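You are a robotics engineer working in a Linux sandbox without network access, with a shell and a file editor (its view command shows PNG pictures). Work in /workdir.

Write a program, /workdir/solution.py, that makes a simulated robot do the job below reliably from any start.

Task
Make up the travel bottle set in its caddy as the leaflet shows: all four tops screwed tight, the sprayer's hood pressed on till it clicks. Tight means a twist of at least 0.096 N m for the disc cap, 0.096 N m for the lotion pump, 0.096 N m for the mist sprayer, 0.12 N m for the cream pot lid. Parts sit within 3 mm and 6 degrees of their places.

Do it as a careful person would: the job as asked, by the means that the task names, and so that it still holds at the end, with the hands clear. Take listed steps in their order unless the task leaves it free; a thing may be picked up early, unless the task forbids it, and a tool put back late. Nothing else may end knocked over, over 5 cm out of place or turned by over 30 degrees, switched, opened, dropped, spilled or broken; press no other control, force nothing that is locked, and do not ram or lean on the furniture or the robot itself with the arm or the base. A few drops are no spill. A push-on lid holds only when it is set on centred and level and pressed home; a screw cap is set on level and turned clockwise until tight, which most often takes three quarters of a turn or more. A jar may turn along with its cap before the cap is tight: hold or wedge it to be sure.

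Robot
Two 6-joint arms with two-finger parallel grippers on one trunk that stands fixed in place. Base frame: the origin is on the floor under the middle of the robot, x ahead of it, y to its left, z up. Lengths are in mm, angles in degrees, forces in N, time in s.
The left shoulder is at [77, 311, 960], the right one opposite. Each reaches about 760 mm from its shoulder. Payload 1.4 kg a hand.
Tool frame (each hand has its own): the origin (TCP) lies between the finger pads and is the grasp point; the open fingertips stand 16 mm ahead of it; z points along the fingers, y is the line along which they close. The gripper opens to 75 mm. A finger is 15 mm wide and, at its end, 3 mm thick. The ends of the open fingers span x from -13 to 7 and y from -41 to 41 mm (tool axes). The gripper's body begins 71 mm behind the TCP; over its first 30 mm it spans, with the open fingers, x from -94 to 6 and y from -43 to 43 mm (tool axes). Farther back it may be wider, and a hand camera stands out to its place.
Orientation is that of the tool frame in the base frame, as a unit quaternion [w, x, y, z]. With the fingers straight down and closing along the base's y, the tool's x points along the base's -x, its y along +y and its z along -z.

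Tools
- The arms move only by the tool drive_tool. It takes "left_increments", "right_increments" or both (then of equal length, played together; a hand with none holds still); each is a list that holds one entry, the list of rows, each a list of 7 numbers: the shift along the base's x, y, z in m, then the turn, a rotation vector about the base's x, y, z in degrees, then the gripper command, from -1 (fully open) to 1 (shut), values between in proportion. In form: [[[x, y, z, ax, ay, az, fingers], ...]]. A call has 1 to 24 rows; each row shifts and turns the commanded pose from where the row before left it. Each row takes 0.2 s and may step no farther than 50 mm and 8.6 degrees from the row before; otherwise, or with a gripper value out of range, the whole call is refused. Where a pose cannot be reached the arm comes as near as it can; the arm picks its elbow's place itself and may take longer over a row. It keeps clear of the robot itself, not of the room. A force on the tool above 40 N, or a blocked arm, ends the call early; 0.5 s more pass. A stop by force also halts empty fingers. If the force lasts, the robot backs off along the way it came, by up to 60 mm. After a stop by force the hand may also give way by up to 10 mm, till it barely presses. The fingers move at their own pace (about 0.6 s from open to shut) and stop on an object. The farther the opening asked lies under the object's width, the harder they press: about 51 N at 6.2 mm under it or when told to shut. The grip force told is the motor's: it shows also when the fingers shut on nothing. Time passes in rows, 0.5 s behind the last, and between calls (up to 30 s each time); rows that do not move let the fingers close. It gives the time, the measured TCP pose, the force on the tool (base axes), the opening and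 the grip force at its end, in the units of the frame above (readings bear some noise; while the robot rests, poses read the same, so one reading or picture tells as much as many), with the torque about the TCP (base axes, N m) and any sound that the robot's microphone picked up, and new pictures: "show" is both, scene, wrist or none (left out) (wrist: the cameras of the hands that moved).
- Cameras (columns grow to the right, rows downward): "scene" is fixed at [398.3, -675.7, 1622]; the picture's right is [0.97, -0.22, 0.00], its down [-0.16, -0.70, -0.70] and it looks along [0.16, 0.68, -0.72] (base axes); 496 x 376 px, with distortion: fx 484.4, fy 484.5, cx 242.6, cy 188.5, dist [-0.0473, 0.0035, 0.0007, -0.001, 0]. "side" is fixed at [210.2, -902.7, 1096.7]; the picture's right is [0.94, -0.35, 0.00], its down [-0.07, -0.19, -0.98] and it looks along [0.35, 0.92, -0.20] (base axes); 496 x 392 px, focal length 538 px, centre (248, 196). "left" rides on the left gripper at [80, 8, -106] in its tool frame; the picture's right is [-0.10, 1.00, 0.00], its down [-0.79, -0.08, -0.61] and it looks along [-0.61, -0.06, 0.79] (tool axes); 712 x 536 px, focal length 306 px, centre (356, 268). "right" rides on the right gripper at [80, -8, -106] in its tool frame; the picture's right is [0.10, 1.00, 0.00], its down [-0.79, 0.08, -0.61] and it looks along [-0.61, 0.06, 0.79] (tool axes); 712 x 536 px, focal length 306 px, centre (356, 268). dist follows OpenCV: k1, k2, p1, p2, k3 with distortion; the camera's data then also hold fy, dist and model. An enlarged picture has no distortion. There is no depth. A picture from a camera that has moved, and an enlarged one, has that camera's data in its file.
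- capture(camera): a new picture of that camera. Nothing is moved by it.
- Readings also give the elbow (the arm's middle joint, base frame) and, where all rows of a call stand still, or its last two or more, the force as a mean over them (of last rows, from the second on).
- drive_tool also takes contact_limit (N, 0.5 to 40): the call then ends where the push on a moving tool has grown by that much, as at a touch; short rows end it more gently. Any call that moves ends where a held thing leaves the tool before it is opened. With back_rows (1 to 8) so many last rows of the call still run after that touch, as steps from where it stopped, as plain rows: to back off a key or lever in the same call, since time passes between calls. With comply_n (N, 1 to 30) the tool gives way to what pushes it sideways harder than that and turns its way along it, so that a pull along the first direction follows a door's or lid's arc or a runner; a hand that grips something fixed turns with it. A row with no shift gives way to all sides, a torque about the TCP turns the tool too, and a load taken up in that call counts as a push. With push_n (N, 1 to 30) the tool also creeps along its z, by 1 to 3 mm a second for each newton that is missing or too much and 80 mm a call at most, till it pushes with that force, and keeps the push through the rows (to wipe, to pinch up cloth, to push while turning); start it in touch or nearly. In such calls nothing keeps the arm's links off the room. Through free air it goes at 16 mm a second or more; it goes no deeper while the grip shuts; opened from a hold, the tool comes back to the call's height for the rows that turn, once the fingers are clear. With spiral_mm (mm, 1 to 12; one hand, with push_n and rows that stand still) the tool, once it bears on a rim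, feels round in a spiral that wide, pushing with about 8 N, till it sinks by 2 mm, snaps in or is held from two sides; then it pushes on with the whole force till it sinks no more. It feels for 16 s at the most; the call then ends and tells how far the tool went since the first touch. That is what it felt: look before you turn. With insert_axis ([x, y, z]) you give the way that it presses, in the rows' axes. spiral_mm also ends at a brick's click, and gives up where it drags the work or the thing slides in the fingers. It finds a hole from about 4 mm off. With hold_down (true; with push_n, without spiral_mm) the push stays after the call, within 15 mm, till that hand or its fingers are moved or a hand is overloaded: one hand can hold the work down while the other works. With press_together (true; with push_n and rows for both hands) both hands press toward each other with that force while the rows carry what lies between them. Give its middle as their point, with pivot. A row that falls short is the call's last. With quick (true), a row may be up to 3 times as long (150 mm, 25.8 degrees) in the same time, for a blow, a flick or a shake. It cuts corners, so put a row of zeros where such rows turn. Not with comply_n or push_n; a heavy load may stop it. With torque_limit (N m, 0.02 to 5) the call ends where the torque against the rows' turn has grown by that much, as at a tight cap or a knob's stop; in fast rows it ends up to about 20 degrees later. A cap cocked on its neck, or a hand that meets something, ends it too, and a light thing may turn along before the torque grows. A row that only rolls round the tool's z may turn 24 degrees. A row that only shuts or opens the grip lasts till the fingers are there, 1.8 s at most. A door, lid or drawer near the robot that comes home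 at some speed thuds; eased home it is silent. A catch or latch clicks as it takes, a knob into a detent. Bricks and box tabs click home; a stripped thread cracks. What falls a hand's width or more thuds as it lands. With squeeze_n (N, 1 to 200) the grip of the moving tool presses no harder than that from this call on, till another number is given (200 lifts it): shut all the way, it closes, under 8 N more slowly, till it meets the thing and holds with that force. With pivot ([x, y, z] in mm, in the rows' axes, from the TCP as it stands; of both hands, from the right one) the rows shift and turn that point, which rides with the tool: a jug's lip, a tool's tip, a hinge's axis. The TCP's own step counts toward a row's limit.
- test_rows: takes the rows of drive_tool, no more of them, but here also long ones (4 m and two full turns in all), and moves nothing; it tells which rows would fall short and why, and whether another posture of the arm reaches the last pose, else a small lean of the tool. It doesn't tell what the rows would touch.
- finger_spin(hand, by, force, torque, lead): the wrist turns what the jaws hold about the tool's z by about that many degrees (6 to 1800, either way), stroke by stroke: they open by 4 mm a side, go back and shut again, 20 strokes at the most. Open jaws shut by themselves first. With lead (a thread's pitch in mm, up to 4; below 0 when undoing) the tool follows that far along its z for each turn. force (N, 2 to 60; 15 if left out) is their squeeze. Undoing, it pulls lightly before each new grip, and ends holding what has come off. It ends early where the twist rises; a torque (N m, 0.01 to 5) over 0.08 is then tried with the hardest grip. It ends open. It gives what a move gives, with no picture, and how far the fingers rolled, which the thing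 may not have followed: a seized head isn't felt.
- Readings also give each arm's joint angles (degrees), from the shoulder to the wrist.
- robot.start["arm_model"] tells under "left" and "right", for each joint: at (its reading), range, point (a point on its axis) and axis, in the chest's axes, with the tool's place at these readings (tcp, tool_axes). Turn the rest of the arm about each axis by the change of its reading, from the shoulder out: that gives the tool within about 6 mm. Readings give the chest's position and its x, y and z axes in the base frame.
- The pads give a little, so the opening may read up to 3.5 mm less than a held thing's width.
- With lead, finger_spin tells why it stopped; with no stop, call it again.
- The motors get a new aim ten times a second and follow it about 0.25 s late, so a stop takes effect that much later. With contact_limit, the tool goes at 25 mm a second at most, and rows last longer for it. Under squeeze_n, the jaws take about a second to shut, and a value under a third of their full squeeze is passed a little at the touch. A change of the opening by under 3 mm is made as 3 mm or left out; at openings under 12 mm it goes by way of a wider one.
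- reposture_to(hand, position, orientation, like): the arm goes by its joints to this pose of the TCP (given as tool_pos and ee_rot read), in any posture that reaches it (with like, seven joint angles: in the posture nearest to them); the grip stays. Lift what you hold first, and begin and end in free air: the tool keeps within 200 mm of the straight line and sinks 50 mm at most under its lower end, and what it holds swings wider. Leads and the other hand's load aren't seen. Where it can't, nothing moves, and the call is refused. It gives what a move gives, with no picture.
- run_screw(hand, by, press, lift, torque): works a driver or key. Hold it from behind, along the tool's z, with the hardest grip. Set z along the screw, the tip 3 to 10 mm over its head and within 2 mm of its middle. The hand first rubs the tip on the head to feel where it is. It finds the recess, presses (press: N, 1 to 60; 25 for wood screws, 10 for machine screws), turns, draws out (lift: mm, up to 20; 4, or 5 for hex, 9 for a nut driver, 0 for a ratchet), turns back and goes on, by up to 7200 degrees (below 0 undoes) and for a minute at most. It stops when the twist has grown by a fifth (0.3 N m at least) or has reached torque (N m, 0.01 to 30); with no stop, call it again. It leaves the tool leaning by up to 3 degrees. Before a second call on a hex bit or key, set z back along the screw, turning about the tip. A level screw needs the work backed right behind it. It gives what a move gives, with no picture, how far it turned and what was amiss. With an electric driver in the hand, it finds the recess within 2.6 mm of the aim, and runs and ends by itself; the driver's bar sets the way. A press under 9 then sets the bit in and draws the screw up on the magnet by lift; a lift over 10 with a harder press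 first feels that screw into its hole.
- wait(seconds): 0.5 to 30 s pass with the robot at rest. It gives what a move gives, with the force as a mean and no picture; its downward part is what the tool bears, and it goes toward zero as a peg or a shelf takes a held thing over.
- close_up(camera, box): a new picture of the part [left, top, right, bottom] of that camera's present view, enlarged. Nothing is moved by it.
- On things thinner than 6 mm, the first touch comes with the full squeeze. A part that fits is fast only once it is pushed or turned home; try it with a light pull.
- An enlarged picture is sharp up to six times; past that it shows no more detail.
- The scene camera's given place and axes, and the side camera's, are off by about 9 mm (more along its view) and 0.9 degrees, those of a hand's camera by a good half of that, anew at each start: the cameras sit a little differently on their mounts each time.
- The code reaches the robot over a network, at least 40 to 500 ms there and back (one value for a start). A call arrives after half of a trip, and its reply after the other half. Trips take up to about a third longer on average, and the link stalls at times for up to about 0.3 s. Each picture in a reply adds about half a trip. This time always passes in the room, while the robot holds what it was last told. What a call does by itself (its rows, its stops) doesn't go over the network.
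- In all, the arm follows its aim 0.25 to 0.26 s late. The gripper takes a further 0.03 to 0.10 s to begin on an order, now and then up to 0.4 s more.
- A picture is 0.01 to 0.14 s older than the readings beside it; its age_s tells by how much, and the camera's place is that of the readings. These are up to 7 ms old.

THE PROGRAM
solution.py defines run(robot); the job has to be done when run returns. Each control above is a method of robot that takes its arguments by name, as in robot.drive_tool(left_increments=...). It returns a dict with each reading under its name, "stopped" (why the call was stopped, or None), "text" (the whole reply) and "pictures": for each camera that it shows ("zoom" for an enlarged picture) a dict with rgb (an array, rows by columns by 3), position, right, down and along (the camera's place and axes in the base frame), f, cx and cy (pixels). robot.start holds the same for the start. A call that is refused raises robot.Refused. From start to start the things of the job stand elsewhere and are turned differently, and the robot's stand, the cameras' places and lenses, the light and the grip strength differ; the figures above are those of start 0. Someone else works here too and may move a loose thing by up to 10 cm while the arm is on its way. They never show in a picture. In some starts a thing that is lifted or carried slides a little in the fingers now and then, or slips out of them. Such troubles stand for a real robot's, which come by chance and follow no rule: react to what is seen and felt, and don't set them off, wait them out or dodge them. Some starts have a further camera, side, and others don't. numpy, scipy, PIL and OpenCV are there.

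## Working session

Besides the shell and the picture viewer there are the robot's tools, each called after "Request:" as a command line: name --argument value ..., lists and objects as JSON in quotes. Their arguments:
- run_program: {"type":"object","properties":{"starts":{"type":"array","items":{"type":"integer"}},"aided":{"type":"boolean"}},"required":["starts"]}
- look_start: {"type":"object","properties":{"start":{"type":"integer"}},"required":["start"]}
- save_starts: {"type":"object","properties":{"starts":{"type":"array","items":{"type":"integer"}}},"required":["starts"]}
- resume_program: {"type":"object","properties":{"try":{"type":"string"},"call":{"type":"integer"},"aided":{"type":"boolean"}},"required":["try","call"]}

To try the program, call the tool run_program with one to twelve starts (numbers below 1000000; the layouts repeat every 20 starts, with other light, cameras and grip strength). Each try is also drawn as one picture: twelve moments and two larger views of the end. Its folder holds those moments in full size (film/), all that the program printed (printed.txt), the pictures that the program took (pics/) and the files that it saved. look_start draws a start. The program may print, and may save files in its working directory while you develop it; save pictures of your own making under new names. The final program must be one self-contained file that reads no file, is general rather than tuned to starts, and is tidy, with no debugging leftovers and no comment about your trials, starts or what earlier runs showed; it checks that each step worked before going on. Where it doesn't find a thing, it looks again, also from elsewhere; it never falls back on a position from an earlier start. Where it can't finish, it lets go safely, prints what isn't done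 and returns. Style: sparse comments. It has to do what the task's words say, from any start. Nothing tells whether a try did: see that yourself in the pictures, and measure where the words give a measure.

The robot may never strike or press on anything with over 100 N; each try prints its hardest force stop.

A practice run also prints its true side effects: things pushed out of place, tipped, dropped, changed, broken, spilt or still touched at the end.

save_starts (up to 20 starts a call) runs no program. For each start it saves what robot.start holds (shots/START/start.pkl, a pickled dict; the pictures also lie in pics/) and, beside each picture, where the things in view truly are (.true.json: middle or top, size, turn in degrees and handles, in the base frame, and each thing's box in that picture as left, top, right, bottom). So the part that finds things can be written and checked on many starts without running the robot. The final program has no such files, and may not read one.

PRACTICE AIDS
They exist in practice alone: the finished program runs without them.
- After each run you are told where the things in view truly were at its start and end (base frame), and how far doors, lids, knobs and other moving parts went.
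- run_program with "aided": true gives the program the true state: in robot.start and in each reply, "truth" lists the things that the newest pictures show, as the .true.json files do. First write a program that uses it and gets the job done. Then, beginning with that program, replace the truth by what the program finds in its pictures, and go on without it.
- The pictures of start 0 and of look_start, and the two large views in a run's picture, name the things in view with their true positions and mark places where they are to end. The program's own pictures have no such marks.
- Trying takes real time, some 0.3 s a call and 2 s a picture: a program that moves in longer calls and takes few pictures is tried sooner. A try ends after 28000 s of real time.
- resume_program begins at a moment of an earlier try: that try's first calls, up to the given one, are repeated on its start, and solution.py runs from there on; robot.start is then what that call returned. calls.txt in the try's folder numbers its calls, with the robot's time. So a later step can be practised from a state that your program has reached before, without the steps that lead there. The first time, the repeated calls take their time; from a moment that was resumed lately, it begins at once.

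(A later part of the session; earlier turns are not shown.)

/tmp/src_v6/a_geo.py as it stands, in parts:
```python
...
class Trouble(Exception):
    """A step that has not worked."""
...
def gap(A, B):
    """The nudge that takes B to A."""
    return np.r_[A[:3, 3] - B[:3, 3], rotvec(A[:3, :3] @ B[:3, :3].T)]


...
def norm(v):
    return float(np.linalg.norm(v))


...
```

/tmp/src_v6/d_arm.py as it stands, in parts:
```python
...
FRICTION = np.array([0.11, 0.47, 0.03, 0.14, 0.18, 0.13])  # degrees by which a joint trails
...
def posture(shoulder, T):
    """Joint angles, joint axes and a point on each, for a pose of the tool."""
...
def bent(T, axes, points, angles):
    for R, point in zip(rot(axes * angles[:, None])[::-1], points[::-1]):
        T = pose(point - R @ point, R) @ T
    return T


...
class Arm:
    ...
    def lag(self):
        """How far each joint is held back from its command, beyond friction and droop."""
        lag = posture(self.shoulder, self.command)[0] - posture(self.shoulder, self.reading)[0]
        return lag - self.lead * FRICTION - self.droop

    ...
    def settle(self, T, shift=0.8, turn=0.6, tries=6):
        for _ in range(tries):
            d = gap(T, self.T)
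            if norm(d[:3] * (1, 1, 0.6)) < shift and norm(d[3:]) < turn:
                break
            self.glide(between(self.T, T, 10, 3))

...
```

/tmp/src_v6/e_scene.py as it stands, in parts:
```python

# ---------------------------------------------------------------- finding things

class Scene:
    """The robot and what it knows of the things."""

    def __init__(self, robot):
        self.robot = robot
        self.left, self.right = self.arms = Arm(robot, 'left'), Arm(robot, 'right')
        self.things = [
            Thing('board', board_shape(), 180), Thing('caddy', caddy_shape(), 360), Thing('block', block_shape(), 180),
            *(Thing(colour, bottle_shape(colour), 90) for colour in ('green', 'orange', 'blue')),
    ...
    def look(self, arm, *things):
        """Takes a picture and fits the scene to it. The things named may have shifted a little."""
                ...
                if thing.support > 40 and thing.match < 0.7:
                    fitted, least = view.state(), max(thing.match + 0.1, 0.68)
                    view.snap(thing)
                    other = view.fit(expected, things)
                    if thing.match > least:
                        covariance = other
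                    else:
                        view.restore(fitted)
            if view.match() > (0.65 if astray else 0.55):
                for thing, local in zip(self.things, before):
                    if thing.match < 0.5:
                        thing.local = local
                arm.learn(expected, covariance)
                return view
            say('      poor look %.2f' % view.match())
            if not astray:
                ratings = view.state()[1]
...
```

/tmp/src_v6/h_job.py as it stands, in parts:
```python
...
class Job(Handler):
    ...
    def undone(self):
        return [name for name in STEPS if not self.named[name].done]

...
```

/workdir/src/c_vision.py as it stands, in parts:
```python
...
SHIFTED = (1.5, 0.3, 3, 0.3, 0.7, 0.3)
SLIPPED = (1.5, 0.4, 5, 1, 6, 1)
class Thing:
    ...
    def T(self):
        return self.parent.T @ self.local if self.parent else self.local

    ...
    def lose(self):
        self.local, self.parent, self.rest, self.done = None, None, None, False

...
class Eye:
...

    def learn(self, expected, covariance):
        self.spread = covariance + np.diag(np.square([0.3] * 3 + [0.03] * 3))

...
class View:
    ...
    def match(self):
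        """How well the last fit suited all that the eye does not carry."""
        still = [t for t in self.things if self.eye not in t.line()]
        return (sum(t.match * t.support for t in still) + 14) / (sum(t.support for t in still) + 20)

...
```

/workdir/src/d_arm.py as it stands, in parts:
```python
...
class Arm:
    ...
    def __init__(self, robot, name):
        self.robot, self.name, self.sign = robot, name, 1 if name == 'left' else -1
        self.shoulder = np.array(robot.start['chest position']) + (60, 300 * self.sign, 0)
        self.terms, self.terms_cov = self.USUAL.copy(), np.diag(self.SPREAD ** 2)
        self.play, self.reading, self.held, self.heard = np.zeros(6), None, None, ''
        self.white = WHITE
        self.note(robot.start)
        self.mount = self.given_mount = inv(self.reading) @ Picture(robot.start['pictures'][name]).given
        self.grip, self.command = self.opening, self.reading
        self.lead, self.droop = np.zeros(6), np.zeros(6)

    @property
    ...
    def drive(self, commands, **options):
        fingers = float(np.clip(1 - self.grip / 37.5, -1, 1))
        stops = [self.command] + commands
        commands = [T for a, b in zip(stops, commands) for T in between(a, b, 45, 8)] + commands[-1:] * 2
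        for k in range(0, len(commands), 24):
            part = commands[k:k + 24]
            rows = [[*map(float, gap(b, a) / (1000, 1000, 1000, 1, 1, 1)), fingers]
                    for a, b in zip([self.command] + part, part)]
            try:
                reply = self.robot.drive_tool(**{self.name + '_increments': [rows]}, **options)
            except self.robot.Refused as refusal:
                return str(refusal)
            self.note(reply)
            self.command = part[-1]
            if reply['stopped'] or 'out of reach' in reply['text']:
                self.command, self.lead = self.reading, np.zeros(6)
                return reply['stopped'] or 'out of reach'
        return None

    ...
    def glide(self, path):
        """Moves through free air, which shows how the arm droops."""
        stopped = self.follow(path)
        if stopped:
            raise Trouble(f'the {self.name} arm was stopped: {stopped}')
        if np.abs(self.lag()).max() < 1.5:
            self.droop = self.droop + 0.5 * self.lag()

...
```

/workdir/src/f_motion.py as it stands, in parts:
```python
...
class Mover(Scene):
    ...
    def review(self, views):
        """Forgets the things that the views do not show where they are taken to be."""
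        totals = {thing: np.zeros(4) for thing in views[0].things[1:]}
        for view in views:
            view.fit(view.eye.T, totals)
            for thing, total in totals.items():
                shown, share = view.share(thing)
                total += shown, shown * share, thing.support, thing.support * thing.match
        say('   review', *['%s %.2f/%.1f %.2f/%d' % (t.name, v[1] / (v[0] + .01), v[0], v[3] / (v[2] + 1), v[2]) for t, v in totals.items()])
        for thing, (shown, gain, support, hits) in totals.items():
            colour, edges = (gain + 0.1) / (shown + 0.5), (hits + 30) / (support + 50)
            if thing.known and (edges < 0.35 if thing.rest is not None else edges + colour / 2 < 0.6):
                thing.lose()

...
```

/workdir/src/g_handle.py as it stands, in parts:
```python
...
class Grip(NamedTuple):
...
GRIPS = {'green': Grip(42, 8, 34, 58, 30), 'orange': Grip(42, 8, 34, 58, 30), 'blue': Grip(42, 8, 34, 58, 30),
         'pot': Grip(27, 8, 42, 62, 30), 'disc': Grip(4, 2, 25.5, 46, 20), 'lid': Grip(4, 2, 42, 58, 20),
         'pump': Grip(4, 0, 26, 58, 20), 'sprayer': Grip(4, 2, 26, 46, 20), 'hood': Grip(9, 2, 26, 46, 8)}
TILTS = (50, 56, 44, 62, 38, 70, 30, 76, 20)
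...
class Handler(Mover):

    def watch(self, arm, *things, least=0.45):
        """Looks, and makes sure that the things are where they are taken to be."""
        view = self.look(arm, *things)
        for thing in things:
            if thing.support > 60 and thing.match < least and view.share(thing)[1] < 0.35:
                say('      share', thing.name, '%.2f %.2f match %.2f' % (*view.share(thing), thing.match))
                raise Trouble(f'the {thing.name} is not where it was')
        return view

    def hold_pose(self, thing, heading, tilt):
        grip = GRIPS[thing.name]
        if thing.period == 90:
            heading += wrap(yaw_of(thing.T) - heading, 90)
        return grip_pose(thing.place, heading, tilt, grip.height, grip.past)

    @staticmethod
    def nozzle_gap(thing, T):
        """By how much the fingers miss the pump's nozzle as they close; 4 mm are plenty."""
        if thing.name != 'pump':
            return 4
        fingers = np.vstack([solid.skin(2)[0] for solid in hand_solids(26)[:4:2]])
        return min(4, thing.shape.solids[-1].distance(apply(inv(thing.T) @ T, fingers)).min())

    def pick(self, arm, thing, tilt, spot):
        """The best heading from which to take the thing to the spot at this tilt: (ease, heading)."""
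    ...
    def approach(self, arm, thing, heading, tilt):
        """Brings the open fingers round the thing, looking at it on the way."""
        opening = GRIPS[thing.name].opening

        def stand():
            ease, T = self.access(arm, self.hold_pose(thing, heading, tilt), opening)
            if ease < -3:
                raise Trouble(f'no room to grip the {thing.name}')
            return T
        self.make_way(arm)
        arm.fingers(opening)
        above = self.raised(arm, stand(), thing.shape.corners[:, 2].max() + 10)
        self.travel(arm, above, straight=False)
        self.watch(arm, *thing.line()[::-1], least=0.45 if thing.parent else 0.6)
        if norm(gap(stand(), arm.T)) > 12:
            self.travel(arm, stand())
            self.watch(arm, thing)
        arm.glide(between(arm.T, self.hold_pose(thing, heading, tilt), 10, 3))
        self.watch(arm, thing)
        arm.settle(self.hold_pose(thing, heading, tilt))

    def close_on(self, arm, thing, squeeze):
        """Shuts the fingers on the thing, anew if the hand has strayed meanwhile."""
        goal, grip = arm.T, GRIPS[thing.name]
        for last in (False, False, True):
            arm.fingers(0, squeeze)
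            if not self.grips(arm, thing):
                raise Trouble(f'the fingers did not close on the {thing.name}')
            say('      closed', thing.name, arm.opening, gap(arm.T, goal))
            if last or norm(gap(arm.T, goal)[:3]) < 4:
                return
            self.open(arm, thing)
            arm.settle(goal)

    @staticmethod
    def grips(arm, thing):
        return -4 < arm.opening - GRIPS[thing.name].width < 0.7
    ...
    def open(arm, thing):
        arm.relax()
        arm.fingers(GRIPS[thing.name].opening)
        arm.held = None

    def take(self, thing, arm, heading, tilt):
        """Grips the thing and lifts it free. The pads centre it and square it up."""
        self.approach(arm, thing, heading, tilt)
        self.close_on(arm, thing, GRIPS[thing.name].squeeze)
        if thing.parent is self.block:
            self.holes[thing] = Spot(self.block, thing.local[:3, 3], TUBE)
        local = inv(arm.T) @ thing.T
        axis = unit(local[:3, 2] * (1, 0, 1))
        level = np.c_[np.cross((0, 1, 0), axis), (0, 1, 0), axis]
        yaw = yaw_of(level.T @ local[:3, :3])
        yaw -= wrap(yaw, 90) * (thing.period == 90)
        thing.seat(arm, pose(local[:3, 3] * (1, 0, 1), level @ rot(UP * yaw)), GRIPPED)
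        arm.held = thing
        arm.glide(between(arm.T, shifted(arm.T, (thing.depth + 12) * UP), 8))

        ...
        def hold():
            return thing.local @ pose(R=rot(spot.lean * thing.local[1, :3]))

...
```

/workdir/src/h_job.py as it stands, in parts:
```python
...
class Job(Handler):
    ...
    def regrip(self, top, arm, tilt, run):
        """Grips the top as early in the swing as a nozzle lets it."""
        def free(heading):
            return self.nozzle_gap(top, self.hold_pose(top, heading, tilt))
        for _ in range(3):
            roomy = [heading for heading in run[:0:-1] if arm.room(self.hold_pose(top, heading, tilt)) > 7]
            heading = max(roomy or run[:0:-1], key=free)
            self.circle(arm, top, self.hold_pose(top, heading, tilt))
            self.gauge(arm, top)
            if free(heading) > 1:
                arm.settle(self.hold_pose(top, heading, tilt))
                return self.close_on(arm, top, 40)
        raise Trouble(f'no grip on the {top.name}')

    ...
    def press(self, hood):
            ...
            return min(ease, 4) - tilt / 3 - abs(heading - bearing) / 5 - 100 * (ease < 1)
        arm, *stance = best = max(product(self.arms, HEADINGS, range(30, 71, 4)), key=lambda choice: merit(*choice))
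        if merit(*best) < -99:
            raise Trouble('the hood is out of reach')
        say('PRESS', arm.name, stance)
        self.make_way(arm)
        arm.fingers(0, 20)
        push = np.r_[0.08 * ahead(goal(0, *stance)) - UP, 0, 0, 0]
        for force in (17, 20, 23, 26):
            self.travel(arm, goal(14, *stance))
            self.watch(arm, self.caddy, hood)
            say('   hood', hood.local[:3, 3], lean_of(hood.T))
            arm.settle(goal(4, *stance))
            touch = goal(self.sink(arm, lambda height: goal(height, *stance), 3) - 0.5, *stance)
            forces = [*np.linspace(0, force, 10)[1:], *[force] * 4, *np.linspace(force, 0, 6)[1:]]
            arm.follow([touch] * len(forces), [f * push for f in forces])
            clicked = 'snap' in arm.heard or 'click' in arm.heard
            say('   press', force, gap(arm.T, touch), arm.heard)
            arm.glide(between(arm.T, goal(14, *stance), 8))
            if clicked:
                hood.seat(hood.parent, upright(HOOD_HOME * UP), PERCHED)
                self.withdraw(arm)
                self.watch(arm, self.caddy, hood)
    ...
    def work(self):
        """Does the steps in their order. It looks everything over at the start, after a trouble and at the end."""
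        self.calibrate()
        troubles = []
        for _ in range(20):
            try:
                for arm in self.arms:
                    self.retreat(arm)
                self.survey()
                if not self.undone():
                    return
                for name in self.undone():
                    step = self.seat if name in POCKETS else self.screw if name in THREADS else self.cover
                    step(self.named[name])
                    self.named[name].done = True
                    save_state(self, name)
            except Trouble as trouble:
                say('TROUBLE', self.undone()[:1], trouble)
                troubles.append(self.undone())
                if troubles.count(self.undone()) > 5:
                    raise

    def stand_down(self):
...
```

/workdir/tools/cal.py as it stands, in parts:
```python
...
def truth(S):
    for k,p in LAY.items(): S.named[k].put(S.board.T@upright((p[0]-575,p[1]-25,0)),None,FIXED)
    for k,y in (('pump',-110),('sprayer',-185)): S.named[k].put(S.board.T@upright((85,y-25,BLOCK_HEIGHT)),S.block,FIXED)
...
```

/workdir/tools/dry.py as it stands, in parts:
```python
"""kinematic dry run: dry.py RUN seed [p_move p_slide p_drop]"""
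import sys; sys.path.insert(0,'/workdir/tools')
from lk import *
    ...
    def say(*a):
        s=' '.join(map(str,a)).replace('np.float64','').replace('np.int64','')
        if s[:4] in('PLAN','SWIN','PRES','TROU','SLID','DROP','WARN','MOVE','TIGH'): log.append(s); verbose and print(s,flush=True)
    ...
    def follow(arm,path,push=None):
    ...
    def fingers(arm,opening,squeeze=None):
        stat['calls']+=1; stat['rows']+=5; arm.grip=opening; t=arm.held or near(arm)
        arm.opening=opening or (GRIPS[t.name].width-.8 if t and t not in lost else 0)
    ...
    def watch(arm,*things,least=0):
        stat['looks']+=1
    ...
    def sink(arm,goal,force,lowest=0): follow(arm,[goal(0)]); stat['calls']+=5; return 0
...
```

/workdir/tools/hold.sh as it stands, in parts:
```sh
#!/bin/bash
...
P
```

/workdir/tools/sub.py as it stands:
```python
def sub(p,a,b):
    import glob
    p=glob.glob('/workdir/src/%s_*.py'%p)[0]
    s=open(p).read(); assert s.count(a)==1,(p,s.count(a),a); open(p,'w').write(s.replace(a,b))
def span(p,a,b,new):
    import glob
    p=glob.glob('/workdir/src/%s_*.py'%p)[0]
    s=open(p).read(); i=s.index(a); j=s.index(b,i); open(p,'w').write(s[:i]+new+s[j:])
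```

```bash
cd /workdir && cat > /tmp/e4.py <<'E'
import sys; sys.path.insert(0,'/workdir/tools')
from sub import *
span('g','''    def watch(self''','''    def hold_pose''','''    def watch(self, arm, *things, least=0.45):
        """Looks, and makes sure that the things are where they are taken to be."""
        view = self.look(arm, *things)
        for thing in things:
            if thing.support > 60 and thing.match < 0.65:
                shown, share = view.share(thing)
                if share * (shown > 0.2) < (0.35 if thing.match < least else -0.6):
                    say('      share', thing.name, '%.2f %.2f match %.2f' % (shown, share, thing.match))
                    raise Trouble(f'the {thing.name} is not where it was')
        if view.match() < FAIR_MATCH:
            raise Trouble(f'the {arm.name} camera does not show what was expected')
        return view

''')
sub('e',"            if view.match() > (0.65 if astray else 0.55):","            if view.match() >= FAIR_MATCH + 0.1 * astray:")
sub('e',"class Scene:","FAIR_MATCH = 0.55\n\n\nclass Scene:")
sub('e',"finding things\n\nFAIR","finding things\n\nFAIR")
sub('f','''            if thing.known and (edges < 0.35 if thing.rest is not None else edges + colour / 2 < 0.6):
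                thing.lose()''','''            if thing.rest is None:
                gone = edges + colour / 2 < 0.6
            else:
                gone = edges < (0.8 if colour < -0.5 else 0.35)
            if gone and thing.known:
                thing.lose()''')
span('g','''        self.watch(arm, thing)
        arm.settle(self.hold_pose(thing, heading, tilt))

    def close_on''','''    @staticmethod
    def grips''','''        self.watch(arm, thing)

    def close_on(self, arm, thing, heading, tilt, squeeze):
        """Shuts the fingers on the thing, anew if the hand has strayed meanwhile."""
        for last in (False, False, True):
            goal = self.hold_pose(thing, heading, tilt)
            arm.settle(goal)
            arm.fingers(0, squeeze)
            if not self.grips(arm, thing):
                raise Trouble(f'the fingers did not close on the {thing.name}')
            say('      closed', thing.name, arm.opening, gap(arm.T, goal))
            if arm.T[2, 3] > goal[2, 3] + 3:
                arm.follow([goal])  # the thing may have come up with the hand
                say('      lowered', gap(arm.T, goal))
            if last or norm(gap(arm.T, goal)[:3]) < 4:
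                return
            self.open(arm, thing)
            self.watch(arm, thing)

''')
sub('g',"        self.close_on(arm, thing, GRIPS[thing.name].squeeze)","        self.close_on(arm, thing, heading, tilt, GRIPS[thing.name].squeeze)")
sub('h','''                arm.settle(self.hold_pose(top, heading, tilt))
                return self.close_on(arm, top, 40)''','''                return self.close_on(arm, top, heading, tilt, 40)''')
sub('g',"Grip(9, 2, 26, 46, 8)","Grip(9, 2, 26, 46, 12)")
sub('d','''        self.lead, self.droop = np.zeros(6), np.zeros(6)
''','''        self.lead, self.droop, self.adrift = np.zeros(6), np.zeros(6), 0
''')
sub('d','''                self.command, self.lead = self.reading, np.zeros(6)
''','''                self.command, self.lead, self.adrift = self.reading, np.zeros(6), 2
''')
sub('d','''        """Moves through free air, which shows how the arm droops."""''','''        """Moves through free air, which shows how the arm droops or, after a stop, where its command lies."""''')
sub('d','''        if np.abs(self.lag()).max() < 1.5:
''','''        if self.adrift:
            self.command = bent(self.reading, *posture(self.shoulder, self.reading)[1:], self.lead * FRICTION + self.droop)
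            self.adrift -= 1
        elif np.abs(self.lag()).max() < 1.5:
''')
sub('d','''    def learn(self, expected, covariance):
        """Takes T''','''    def doubt(self):
        """Leaves room for a fault in what has been learnt."""
        self.terms_cov = self.terms_cov + np.diag((0.1 * self.SPREAD) ** 2)

    def learn(self, expected, covariance):
        """Takes T''')
sub('h','''                troubles.append(self.undone())
''','''                troubles.append(self.undone())
                for arm in self.arms:
                    arm.doubt()
''')
sub('h',"for force in (17, 20, 23, 26):","for force in (19, 21, 23):")
sub('h','''            touch = goal(self.sink(arm, lambda height: goal(height, *stance), 3) - 0.5, *stance)
''','''            reached = self.sink(arm, lambda height: goal(height, *stance), 3)
            say('   touch %.1f' % reached)
            if reached < -4.5:
                raise Trouble('the fingers do not feel the hood')
            touch = goal(reached - 0.5, *stance)
''')
E
python /tmp/e4.py && sed -n 1,8p src/e_scene.py && cat tools/dry.py | head -80; grep -h -B1 "   press" runs/02[23]_start*/log.txt | grep sink | awk '{print $2}' | tr '\n' ' '
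```

```text
# ---------------------------------------------------------------- finding things

FAIR_MATCH = 0.55


class Scene:
"""kinematic dry run: dry.py RUN seed [p_move p_slide p_drop]"""
import sys; sys.path.insert(0,'/workdir/tools')
from lk import *
import rep,traceback
def main(run,seed,pm=.15,ps=.06,pd=.01,verbose=False):
    rng=np.random.default_rng(seed)
    S=next(looks(run,lambda d:d['named']==['green']))[0]
    log=[]; stat=dict(calls=0,rows=0,looks=0,minclear=99,minroom=99)
    def say(*a):
        s=' '.join(map(str,a)).replace('np.float64','').replace('np.int64','')
        if s[:4] in('PLAN','SWIN','PRES','TROU','SLID','DROP','WARN','MOVE','TIGH'): log.append(s); verbose and print(s,flush=True)
    rep.say=say; angle={}
    # another stand of the robot
    D=shifted(turn_about(S.board.place,UP*rng.normal(0,2)),rng.normal(0,1,3)*(8,10,8))
    for t in S.things:
        if t.parent is None: t.move(D@t.T)
    def near(arm):
        c=[t for t in S.things[3:] if t.known and t.name in GRIPS]
        t=min(c,key=lambda t:norm(apply(arm.T,PAD_CORNER)-t.place-GRIPS[t.name].height*UP))
        return t if norm(apply(arm.T,PAD_CORNER)-t.place-GRIPS[t.name].height*UP)<20 and not (t.name=='hood' and t.parent is S.named['sprayer']) else None
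    def follow(arm,path,push=None):
        stat['calls']+=1; stat['rows']+=len(path)+2
        h0=heading_of(arm.T); top=near(arm) if arm.grip==0 and not arm.held and arm.opening>5 else None
        if path:
            fine=[T for a,b in zip([arm.T]+path,path) for T in between(a,b,10,3)]
            if arm.grip>0 or arm.held:
                c=min(S.clearance(arm,T,load=not arm.held or (len(path)>8 and traceback.extract_stack()[-4].name not in ("take","deliver","lower","retreat"))) for T in fine[::2]+fine[-1:])
                if c<0 : say('WARN clearance %.1f'%c,arm.name,traceback.extract_stack()[-3].name,traceback.extract_stack()[-4].name)
                stat['minclear']=min(stat['minclear'],round(c,1))
            r=min(arm.room(T) for T in fine[::3]+fine[-1:]); stat['minroom']=min(stat['minroom'],round(r,1))
            if r<-2: say('WARN room %.1f'%r,arm.name,traceback.extract_stack()[-3].name,traceback.extract_stack()[-4].name)
            arm.reading=arm.command=arm.reading_for(shifted(path[-1],rng.normal(0,1,3)*(.5,.6,.8)))
        arm.T,arm.slope=arm.model(arm.reading,arm.play); arm.lead=np.zeros(6); arm.droop=np.zeros(6); arm.heard='snap'
        arm.twist=.04+rng.normal(0,.02)
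        if top and top.name in THREADS and top.parent in S.things[3:]:
            a=angle[top]=angle.get(top,0)+h0-heading_of(arm.T)
            arm.twist+=np.clip((a-693)/15,0,1)*THREADS[top.name].tight*1.25+np.clip((a-720)*.04,0,.15)
            if a>722: S.caddy.move(turn_about(top.place,-UP*(a-722)*.7)@shifted(S.caddy.T,rng.normal(0,1,3)*(1,1,0))); angle[top]=722
        if arm.held and len(path)>6 and rng.random()<pd and arm.held.name not in TUBED:
            t=arm.held; arm.opening=0; lost[t]=place(t); return 'the held thing left the tool'
    def fingers(arm,opening,squeeze=None):
        stat['calls']+=1; stat['rows']+=5; arm.grip=opening; t=arm.held or near(arm)
        arm.opening=opening or (GRIPS[t.name].width-.8 if t and t not in lost else 0)
    lost={}
    def place(t):
        for _ in range(999):
            a=rng.uniform(0,7); p=t.place+rng.uniform(50,100)*np.array([np.cos(a),np.sin(a),0]); p[2]=S.board.place[2]
            q=apply(inv(S.board.T),p)
            if (np.abs(q[:2])<(130,240)).all() and all(np.linalg.norm(apply(o.T,o.shape.spots)[:,:2]-p[:2],axis=1).min()>40 for o in S.things[1:] if o is not t and o.known): break
        say('MOVE',t.name,q.round()); return upright(p,rng.uniform(-45,45))
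    class V:
        def freeze(s): return s
    def look(arm,*things): stat['looks']+=1; return V()
    moved=set()
    def watch(arm,*things,least=0):
        stat['looks']+=1
        t=things[-1] if things else None
        if least==.6 and t not in moved and t.name in GRIPS:
            moved.add(t)
            if rng.random()<pm: t.move(place(t)); raise Trouble('moved')
    def check_hold(arm,*things,least=0):
        t=arm.held; stat['looks']+=1
        if not S.grips(arm,t): raise Trouble('slipped')
        if rng.random()<ps and not least:
            k=rng.choice([.3,1]); a=rng.choice([-1,1,1])*k*rng.uniform(10,20)
            t.seat(arm,shifted(turn_about(np.zeros(3),(0,-a,0))@t.local,arm.T[2,:3]*(1,0,1)*-k*rng.uniform(2,7)*min(1,t.shape.middle[2]/20+.3)),GRIPPED); say('SLID',t.name,round(a)); return True
    def sink(arm,goal,force,lowest=0): follow(arm,[goal(0)]); stat['calls']+=5; return 0
    def review(views):
        for t,T in lost.items(): t.put(T)
        lost.clear()
    Arm.follow=follow; Arm.fingers=fingers
    S.look=look; S.watch=watch; S.check_hold=check_hold; S.sink=sink; S.review=review; S.find_nozzle=lambda *a:None; S.calibrate=lambda:None
    t0=time.time(); err=None
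    try: S.work(); S.stand_down()
    except Trouble as e: err='FAILED '+str(e)
    except Exception: err='CRASH '+traceback.format_exc()
    odd=[l for l in log if l[:4] in('TROU','WARN') and 'moved' not in l]
    print(run,seed,err or 'ok',stat,'plans',sum(l[:4]=='PLAN' for l in log),'caddy %.0f'%wrap(yaw_of(S.caddy.T)-yaw_of(S.board.T)),'%.0fs'%(time.time()-t0),flush=True)
    if not verbose and (err or odd):
        for i,l in enumerate(log):
-1.0 -0.9 -1.0 -1.2 -0.6 -1.3 -8.3 -8.1 -8.6 -8.1 -8.1 -8.2 -7.8 -9.1 -8.3 -8.3 -10.3 
```

```bash
cd /workdir && sed -i 's/if reached < -4.5:/if reached < -3.5:/' src/h_job.py && sed -i 's/def check_hold(arm,\*things,least=0):/def check_hold(arm,*things,least=0,bumped=0):/' tools/dry.py && timeout 400 python tools/dry.py 021_start2 0 0 0 0 2>&1 | tail -25; tools/build.sh tools/dev.py tools/full.py
df -h /workdir | tail -1; du -sh runs
```

```text
PLAN green left ((1.2442430981457662), 50) caddy [ 0. 96.  6.]
PLAN orange left ((0.9747642361982543), 50) caddy [ 0. 32.  6.]
PLAN blue left ((1.1046645766933096), 50) caddy [  0. -32.   6.]
PLAN pot left ((0.35214511395180637), 50) caddy [  0. -98.   6.]
PLAN disc left ((0), 50) green [ 0.   0.  82.8]
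SWING left 50 -64 48
TIGHT disc 1 610.5 height 76.8 caddy [635.16 129.33 747.24] 0.5982565065025187
PLAN pump left ((-12), 70) orange [ 0.   0.  82.8]
SWING left 62 -72 44
TIGHT pump 1 657.0 height 76.8 caddy [635.91 130.22 747.24] -0.10194093850469235
PLAN sprayer right ((0), 70) blue [ 0.   0.  82.8]
SWING left 56 -72 32
TIGHT sprayer 1 663.0 height 76.8 caddy [638.98 129.75 747.24] -0.8018594050307639
PLAN hood left ((-48), 50) sprayer [ 0.   0.  18.4]
PRESS left [(-20), 42]
PLAN lid left ((0), 50) pot [ 0.   0.  46.8]
SWING right 62 -12 72
TIGHT lid 1 702.0 height 40.8 caddy [639.63 129.04 747.24] -1.5018185180861066
021_start2 0 ok {'calls': 756, 'rows': 3904, 'looks': 121, 'minclear': np.float64(2.2), 'minroom': np.float64(3.0)} plans 9 caddy -2 24s
/dev/vda        252G  4.1G   78G   5% /
2.5G	runs
```

Request:
run_program --starts '[26,38,20,21,25,28,29,31,33,37]' --aided true

```text
start 26: the program ran to its end; ended at 1989 s after 1267 calls; force stops 0; side effects: none; picture: runs/024_start26/film.png
truly, at the start (base frame, mm): green refill bottle middle [500.0, 235.0, 792.0], turned -90.0 degrees; orange refill bottle middle [500.0, 160.0, 792.0], turned -90.0 degrees; blue refill bottle middle [500.0, 85.0, 792.0], turned -90.0 degrees; pink cream pot middle [500.0, 5.0, 773.0], turned -90.0 degrees; disc cap middle [490.0, -75.0, 760.0], turned -90.0 degrees; lotion pump middle [656.0, -110.0, 803.0], turned -90.0 degrees; mist sprayer middle [660.0, -185.0, 802.0], turned -90.0 degrees; sprayer hood middle [555.0, -185.0, 761.0], turned 180.0 degrees; cream pot lid middle [480.0, -160.0, 756.0], turned -90.0 degrees; bottle caddy middle [655.0, 110.0, 765.0], turned -90.0 degrees; grey work board middle [575.0, 25.0, 777.0],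 turned -90.0 degrees
truly, at the end (base frame, mm): green refill bottle middle [655.0, 210.0, 798.0], turned -91.0 degrees; orange refill bottle middle [655.0, 146.0, 798.0], turned -92.0 degrees; blue refill bottle middle [655.0, 82.0, 798.0], turned -89.0 degrees; pink cream pot middle [656.0, 16.0, 779.0], turned -92.0 degrees; disc cap middle [655.0, 210.0, 843.0], turned -43.0 degrees; lotion pump middle [651.0, 146.0, 820.0], turned -91.0 degrees; mist sprayer middle [655.0, 82.0, 819.0], turned -49.0 degrees; sprayer hood middle [655.0, 82.0, 861.0], turned -117.0 degrees; cream pot lid middle [656.0, 16.0, 803.0], turned -88.0 degrees; hair towel middle [576.0, 576.0, 763.0], its own corners [[556.0, 567.0, 745.0], [682.0, 479.0, 748.0], [667.0, 660.0, 745.0], [465.0, 712.0, 745.0]], 33% lying open
The set is made up.

start 38: the program ran to its end; ended at 1016 s after 645 calls; force stops 0; side effects: tb mister is still touched; picture: runs/024_start38/film.png
truly, at the start (base frame, mm): green refill bottle middle [500.0, 235.0, 792.0], turned -90.0 degrees; orange refill bottle middle [500.0, 160.0, 792.0], turned -90.0 degrees; blue refill bottle middle [500.0, 85.0, 792.0], turned -90.0 degrees; pink cream pot middle [500.0, 5.0, 773.0], turned -90.0 degrees; disc cap middle [490.0, -75.0, 760.0], turned -90.0 degrees; lotion pump middle [656.0, -110.0, 803.0], turned -90.0 degrees; mist sprayer middle [660.0, -185.0, 802.0], turned -90.0 degrees; sprayer hood middle [555.0, -185.0, 761.0], turned 180.0 degrees; cream pot lid middle [480.0, -160.0, 756.0], turned -90.0 degrees; grey work board middle [575.0, 25.0, 777.0], turned -90.0 degrees; bottle caddy middle [655.0, 110.0, 765.0], turned -90.0 degrees
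truly, at the end (base frame, mm): green refill bottle middle [659.0, 206.0, 798.0], turned -92.0 degrees; orange refill bottle middle [657.0, 143.0, 798.0], turned -94.0 degrees; blue refill bottle middle [534.0, -53.0, 915.0], turned -119.0 degrees; pink cream pot middle [653.0, 13.0, 779.0], turned -92.0 degrees; disc cap middle [659.0, 206.0, 843.0], turned -57.0 degrees; lotion pump middle [653.0, 143.0, 820.0], turned -93.0 degrees; mist sprayer middle [549.0, -49.0, 936.0], turned -88.0 degrees; sprayer hood middle [555.0, -185.0, 761.0], turned 180.0 degrees; cream pot lid middle [480.0, -160.0, 756.0], turned -90.0 degrees; grey work board middle [575.0, 25.0, 777.0], turned -90.0 degrees; bottle caddy middle [656.0, 111.0, 765.0], turned -92.0 degrees; bottle leaflet middle [852.0, -44.0, 873.0], turned -87.0 degrees; hair towel middle [576.0, 576.0, 763.0], its own corners [[556.0, 567.0, 745.0], [682.0, 479.0, 748.0], [667.0, 660.0, 745.0], [465.0, 712.0, 745.0]], 33% lying open
, apply(inv(self.board.T), best[1][:3, 3]) + (575, 25, 0))
                                                                            ~~~~~~~^^^^^^^
TypeError: 'NoneType' object is not subscriptable

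start 20: the program ran to its end; ended at 1784 s after 1105 calls; force stops 0; side effects: none; picture: runs/024_start20/film.png
truly, at the start (base frame, mm): green refill bottle middle [500.0, 235.0, 792.0], turned -90.0 degrees; orange refill bottle middle [500.0, 160.0, 792.0], turned -90.0 degrees; blue refill bottle middle [500.0, 85.0, 792.0], turned -90.0 degrees; pink cream pot middle [500.0, 5.0, 773.0], turned -90.0 degrees; disc cap middle [490.0, -75.0, 760.0], turned -90.0 degrees; lotion pump middle [656.0, -110.0, 803.0], turned -90.0 degrees; mist sprayer middle [660.0, -185.0, 802.0], turned -90.0 degrees; sprayer hood middle [555.0, -185.0, 761.0], turned 180.0 degrees; cream pot lid middle [480.0, -160.0, 756.0], turned -90.0 degrees; grey work board middle [575.0, 25.0, 777.0], turned -90.0 degrees; bottle caddy middle [655.0, 110.0, 765.0], turned -90.0 degrees
truly, at the end (base frame, mm): green refill bottle middle [653.0, 209.0, 798.0], turned -94.0 degrees; orange refill bottle middle [650.0, 145.0, 798.0], turned -95.0 degrees; blue refill bottle middle [648.0, 81.0, 798.0], turned -93.0 degrees; pink cream pot middle [645.0, 15.0, 779.0], turned -94.0 degrees; disc cap middle [653.0, 209.0, 843.0], turned -64.0 degrees; lotion pump middle [646.0, 145.0, 820.0], turned -94.0 degrees; mist sprayer middle [648.0, 81.0, 819.0], turned -43.0 degrees; sprayer hood middle [648.0, 81.0, 861.0], turned -168.0 degrees; cream pot lid middle [645.0, 15.0, 803.0], turned -100.0 degrees; hair towel middle [576.0, 576.0, 763.0], its own corners [[556.0, 567.0, 745.0], [682.0, 479.0, 748.0], [667.0, 660.0, 745.0], [465.0, 712.0, 745.0]], 33% lying open; bottle caddy middle [649.0, 113.0, 765.0], turned -92.0 degrees
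The set is made up.

start 21: the program ran to its end; ended at 1729 s after 1122 calls; force stops 0; side effects: none; picture: runs/024_start21/film.png
truly, at the start (base frame, mm): green refill bottle middle [500.0, 235.0, 792.0], turned -90.0 degrees; orange refill bottle middle [500.0, 160.0, 792.0], turned -90.0 degrees; blue refill bottle middle [500.0, 85.0, 792.0], turned -90.0 degrees; pink cream pot middle [500.0, 5.0, 773.0], turned -90.0 degrees; disc cap middle [490.0, -75.0, 760.0], turned -90.0 degrees; lotion pump middle [656.0, -110.0, 803.0], turned -90.0 degrees; mist sprayer middle [660.0, -185.0, 802.0], turned -90.0 degrees; sprayer hood middle [555.0, -185.0, 761.0], turned 180.0 degrees; cream pot lid middle [480.0, -160.0, 756.0], turned -90.0 degrees; grey work board middle [575.0, 25.0, 777.0], turned -90.0 degrees; bottle caddy middle [655.0, 110.0, 765.0], turned -90.0 degrees
truly, at the end (base frame, mm): green refill bottle middle [659.0, 210.0, 798.0], turned -93.0 degrees; orange refill bottle middle [656.0, 146.0, 798.0], turned -92.0 degrees; blue refill bottle middle [653.0, 82.0, 798.0], turned -92.0 degrees; pink cream pot middle [651.0, 16.0, 779.0], turned -94.0 degrees; disc cap middle [659.0, 210.0, 843.0], turned -50.0 degrees; lotion pump middle [653.0, 146.0, 820.0], turned -90.0 degrees; mist sprayer middle [653.0, 82.0, 819.0], turned -43.0 degrees; sprayer hood middle [653.0, 82.0, 861.0], turned -116.0 degrees; cream pot lid middle [651.0, 16.0, 803.0], turned -85.0 degrees; hair towel middle [576.0, 576.0, 763.0], its own corners [[556.0, 567.0, 745.0], [682.0, 479.0, 748.0], [667.0, 660.0, 745.0], [465.0, 712.0, 745.0]], 33% lying open; bottle caddy middle [655.0, 114.0, 765.0], turned -92.0 degrees
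The set is made up.

start 25: the program ran to its end; ended at 1700 s after 1041 calls; force stops 0; side effects: none; picture: runs/024_start25/film.png
truly, at the start (base frame, mm): green refill bottle middle [500.0, 235.0, 792.0], turned -90.0 degrees; orange refill bottle middle [500.0, 160.0, 792.0], turned -90.0 degrees; blue refill bottle middle [500.0, 85.0, 792.0], turned -90.0 degrees; pink cream pot middle [500.0, 5.0, 773.0], turned -90.0 degrees; disc cap middle [490.0, -75.0, 760.0], turned -90.0 degrees; lotion pump middle [656.0, -110.0, 803.0], turned -90.0 degrees; mist sprayer middle [660.0, -185.0, 802.0], turned -90.0 degrees; sprayer hood middle [555.0, -185.0, 761.0], turned 180.0 degrees; cream pot lid middle [480.0, -160.0, 756.0], turned -90.0 degrees; grey work board middle [575.0, 25.0, 777.0], turned -90.0 degrees; bottle caddy middle [655.0, 110.0, 765.0], turned -90.0 degrees
truly, at the end (base frame, mm): green refill bottle middle [658.0, 210.0, 798.0], turned -96.0 degrees; orange refill bottle middle [654.0, 146.0, 798.0], turned -95.0 degrees; blue refill bottle middle [649.0, 83.0, 798.0], turned -95.0 degrees; pink cream pot middle [643.0, 17.0, 779.0], turned -96.0 degrees; disc cap middle [658.0, 210.0, 843.0], turned -60.0 degrees; lotion pump middle [650.0, 147.0, 820.0], turned -95.0 degrees; mist sprayer middle [649.0, 83.0, 819.0], turned -59.0 degrees; sprayer hood middle [649.0, 83.0, 861.0], turned -178.0 degrees; cream pot lid middle [643.0, 17.0, 803.0], turned -56.0 degrees; hair towel middle [576.0, 576.0, 763.0], its own corners [[556.0, 567.0, 745.0], [682.0, 479.0, 748.0], [667.0, 660.0, 745.0], [465.0, 712.0, 745.0]], 33% lying open; bottle caddy middle [651.0, 114.0, 765.0], turned -94.0 degrees
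The set is made up.

start 28: the program ran to its end; ended at 1789 s after 1131 calls; force stops 0; side effects: none; picture: runs/024_start28/film.png
truly, at the start (base frame, mm): green refill bottle middle [500.0, 235.0, 792.0], turned -90.0 degrees; orange refill bottle middle [500.0, 160.0, 792.0], turned -90.0 degrees; blue refill bottle middle [500.0, 85.0, 792.0], turned -90.0 degrees; pink cream pot middle [500.0, 5.0, 773.0], turned -90.0 degrees; disc cap middle [490.0, -75.0, 760.0], turned -90.0 degrees; lotion pump middle [656.0, -110.0, 803.0], turned -90.0 degrees; mist sprayer middle [660.0, -185.0, 802.0], turned -90.0 degrees; sprayer hood middle [555.0, -185.0, 761.0], turned 180.0 degrees; cream pot lid middle [480.0, -160.0, 756.0], turned -90.0 degrees; grey work board middle [575.0, 25.0, 777.0], turned -90.0 degrees; bottle caddy middle [655.0, 110.0, 765.0], turned -90.0 degrees
truly, at the end (base frame, mm): green refill bottle middle [650.0, 209.0, 798.0], turned -92.0 degrees; orange refill bottle middle [647.0, 145.0, 798.0], turned -94.0 degrees; blue refill bottle middle [645.0, 82.0, 798.0], turned -92.0 degrees; pink cream pot middle [642.0, 15.0, 779.0], turned -94.0 degrees; disc cap middle [650.0, 209.0, 843.0], turned -53.0 degrees; lotion pump middle [644.0, 145.0, 820.0], turned -93.0 degrees; mist sprayer middle [645.0, 82.0, 819.0], turned -38.0 degrees; sprayer hood middle [645.0, 82.0, 861.0], turned 179.0 degrees; cream pot lid middle [642.0, 15.0, 803.0], turned -36.0 degrees; hair towel middle [576.0, 576.0, 763.0], its own corners [[556.0, 567.0, 745.0], [682.0, 479.0, 748.0], [667.0, 660.0, 745.0], [465.0, 712.0, 745.0]], 33% lying open; bottle caddy middle [646.0, 113.0, 765.0], turned -92.0 degrees
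The set is made up.

start 29: the program ran to its end; ended at 1913 s after 1113 calls; force stops 0; side effects: none; picture: runs/024_start29/film.png
truly, at the start (base frame, mm): green refill bottle middle [500.0, 235.0, 792.0], turned -90.0 degrees; orange refill bottle middle [500.0, 160.0, 792.0], turned -90.0 degrees; blue refill bottle middle [500.0, 85.0, 792.0], turned -90.0 degrees; pink cream pot middle [500.0, 5.0, 773.0], turned -90.0 degrees; disc cap middle [490.0, -75.0, 760.0], turned -90.0 degrees; lotion pump middle [656.0, -110.0, 803.0], turned -90.0 degrees; mist sprayer middle [660.0, -185.0, 802.0], turned -90.0 degrees; sprayer hood middle [555.0, -185.0, 761.0], turned 180.0 degrees; cream pot lid middle [480.0, -160.0, 756.0], turned -90.0 degrees; grey work board middle [575.0, 25.0, 777.0], turned -90.0 degrees; bottle caddy middle [655.0, 110.0, 765.0], turned -90.0 degrees
truly, at the end (base frame, mm): green refill bottle middle [661.0, 211.0, 798.0], turned -95.0 degrees; orange refill bottle middle [656.0, 148.0, 798.0], turned -95.0 degrees; blue refill bottle middle [650.0, 83.0, 798.0], turned -96.0 degrees; pink cream pot middle [644.0, 18.0, 779.0], turned -97.0 degrees; disc cap middle [661.0, 211.0, 843.0], turned -48.0 degrees; lotion pump middle [652.0, 148.0, 820.0], turned -94.0 degrees; mist sprayer middle [650.0, 83.0, 819.0], turned -37.0 degrees; sprayer hood middle [650.0, 83.0, 861.0], turned -168.0 degrees; cream pot lid middle [644.0, 18.0, 803.0], turned -65.0 degrees; hair towel middle [576.0, 576.0, 763.0], its own corners [[556.0, 567.0, 745.0], [682.0, 479.0, 748.0], [667.0, 660.0, 745.0], [465.0, 712.0, 745.0]], 33% lying open
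The set is made up.

start 31: the program ran to its end; ended at 1778 s after 1122 calls; force stops 0; side effects: none; picture: runs/024_start31/film.png
truly, at the start (base frame, mm): green refill bottle middle [500.0, 235.0, 792.0], turned -90.0 degrees; orange refill bottle middle [500.0, 160.0, 792.0], turned -90.0 degrees; blue refill bottle middle [500.0, 85.0, 792.0], turned -90.0 degrees; pink cream pot middle [500.0, 5.0, 773.0], turned -90.0 degrees; disc cap middle [490.0, -75.0, 760.0], turned -90.0 degrees; lotion pump middle [656.0, -110.0, 803.0], turned -90.0 degrees; mist sprayer middle [660.0, -185.0, 802.0], turned -90.0 degrees; sprayer hood middle [555.0, -185.0, 761.0], turned 180.0 degrees; cream pot lid middle [480.0, -160.0, 756.0], turned -90.0 degrees; bottle caddy middle [655.0, 110.0, 765.0], turned -90.0 degrees; grey work board middle [575.0, 25.0, 777.0], turned -90.0 degrees
truly, at the end (base frame, mm): green refill bottle middle [659.0, 207.0, 798.0], turned -94.0 degrees; orange refill bottle middle [657.0, 143.0, 798.0], turned -92.0 degrees; blue refill bottle middle [654.0, 80.0, 798.0], turned -93.0 degrees; pink cream pot middle [651.0, 13.0, 779.0], turned -94.0 degrees; disc cap middle [659.0, 207.0, 843.0], turned -60.0 degrees; lotion pump middle [654.0, 144.0, 820.0], turned -91.0 degrees; mist sprayer middle [654.0, 80.0, 819.0], turned -35.0 degrees; sprayer hood middle [654.0, 80.0, 861.0], turned 178.0 degrees; cream pot lid middle [651.0, 13.0, 803.0], turned -65.0 degrees; hair towel middle [576.0, 576.0, 763.0], its own corners [[556.0, 567.0, 745.0], [682.0, 479.0, 748.0], [667.0, 660.0, 745.0], [465.0, 712.0, 745.0]], 33% lying open
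The set is made up.

start 33: the program ran to its end; ended at 1739 s after 1149 calls; force stops 0; side effects: none; picture: runs/024_start33/film.png
truly, at the start (base frame, mm): green refill bottle middle [500.0, 235.0, 792.0], turned -90.0 degrees; orange refill bottle middle [500.0, 160.0, 792.0], turned -90.0 degrees; blue refill bottle middle [500.0, 85.0, 792.0], turned -90.0 degrees; pink cream pot middle [500.0, 5.0, 773.0], turned -90.0 degrees; disc cap middle [490.0, -75.0, 760.0], turned -90.0 degrees; lotion pump middle [656.0, -110.0, 803.0], turned -90.0 degrees; mist sprayer middle [660.0, -185.0, 802.0], turned -90.0 degrees; sprayer hood middle [555.0, -185.0, 761.0], turned 180.0 degrees; cream pot lid middle [480.0, -160.0, 756.0], turned -90.0 degrees; grey work board middle [575.0, 25.0, 777.0], turned -90.0 degrees; hair towel middle [576.0, 576.0, 763.0], its own corners [[556.0, 567.0, 745.0], [682.0, 479.0, 748.0], [667.0, 660.0, 745.0], [465.0, 712.0, 745.0]], 33% lying open
truly, at the end (base frame, mm): green refill bottle middle [655.0, 209.0, 798.0], turned -92.0 degrees; orange refill bottle middle [653.0, 144.0, 798.0], turned -94.0 degrees; blue refill bottle middle [652.0, 81.0, 798.0], turned -91.0 degrees; pink cream pot middle [651.0, 14.0, 779.0], turned -93.0 degrees; disc cap middle [655.0, 209.0, 843.0], turned -50.0 degrees; lotion pump middle [650.0, 145.0, 820.0], turned -92.0 degrees; mist sprayer middle [652.0, 81.0, 819.0], turned -41.0 degrees; sprayer hood middle [652.0, 81.0, 861.0], turned -105.0 degrees; cream pot lid middle [651.0, 14.0, 803.0], turned -88.0 degrees; hair towel middle [576.0, 576.0, 763.0], its own corners [[556.0, 567.0, 745.0], [682.0, 479.0, 748.0], [667.0, 660.0, 745.0],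 [465.0, 712.0, 745.0]], 33% lying open; bottle caddy middle [653.0, 112.0, 765.0], turned -91.0 degrees
The set is made up.

start 37: the program ran to its end; ended at 1862 s after 1153 calls; force stops 0; side effects: none; picture: runs/024_start37/film.png
truly, at the start (base frame, mm): green refill bottle middle [500.0, 235.0, 792.0], turned -90.0 degrees; orange refill bottle middle [500.0, 160.0, 792.0], turned -90.0 degrees; blue refill bottle middle [500.0, 85.0, 792.0], turned -90.0 degrees; pink cream pot middle [500.0, 5.0, 773.0], turned -90.0 degrees; disc cap middle [490.0, -75.0, 760.0], turned -90.0 degrees; lotion pump middle [656.0, -110.0, 803.0], turned -90.0 degrees; mist sprayer middle [660.0, -185.0, 802.0], turned -90.0 degrees; sprayer hood middle [555.0, -185.0, 761.0], turned 180.0 degrees; cream pot lid middle [480.0, -160.0, 756.0], turned -90.0 degrees; grey work board middle [575.0, 25.0, 777.0], turned -90.0 degrees; bottle caddy middle [655.0, 110.0, 765.0], turned -90.0 degrees
truly, at the end (base frame, mm): green refill bottle middle [658.0, 208.0, 798.0], turned -94.0 degrees; orange refill bottle middle [656.0, 144.0, 798.0], turned -93.0 degrees; blue refill bottle middle [654.0, 81.0, 798.0], turned -92.0 degrees; pink cream pot middle [651.0, 15.0, 779.0], turned -94.0 degrees; disc cap middle [658.0, 208.0, 843.0], turned -60.0 degrees; lotion pump middle [653.0, 145.0, 820.0], turned -93.0 degrees; mist sprayer middle [654.0, 81.0, 819.0], turned -58.0 degrees; sprayer hood middle [654.0, 81.0, 861.0], turned 179.0 degrees; cream pot lid middle [651.0, 15.0, 803.0], turned -99.0 degrees; hair towel middle [576.0, 576.0, 763.0], its own corners [[556.0, 567.0, 745.0], [682.0, 479.0, 748.0], [667.0, 660.0, 745.0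], [465.0, 712.0, 745.0]], 33% lying open; bottle caddy middle [655.0, 112.0, 765.0], turned -92.0 degrees
The set is made up.
```

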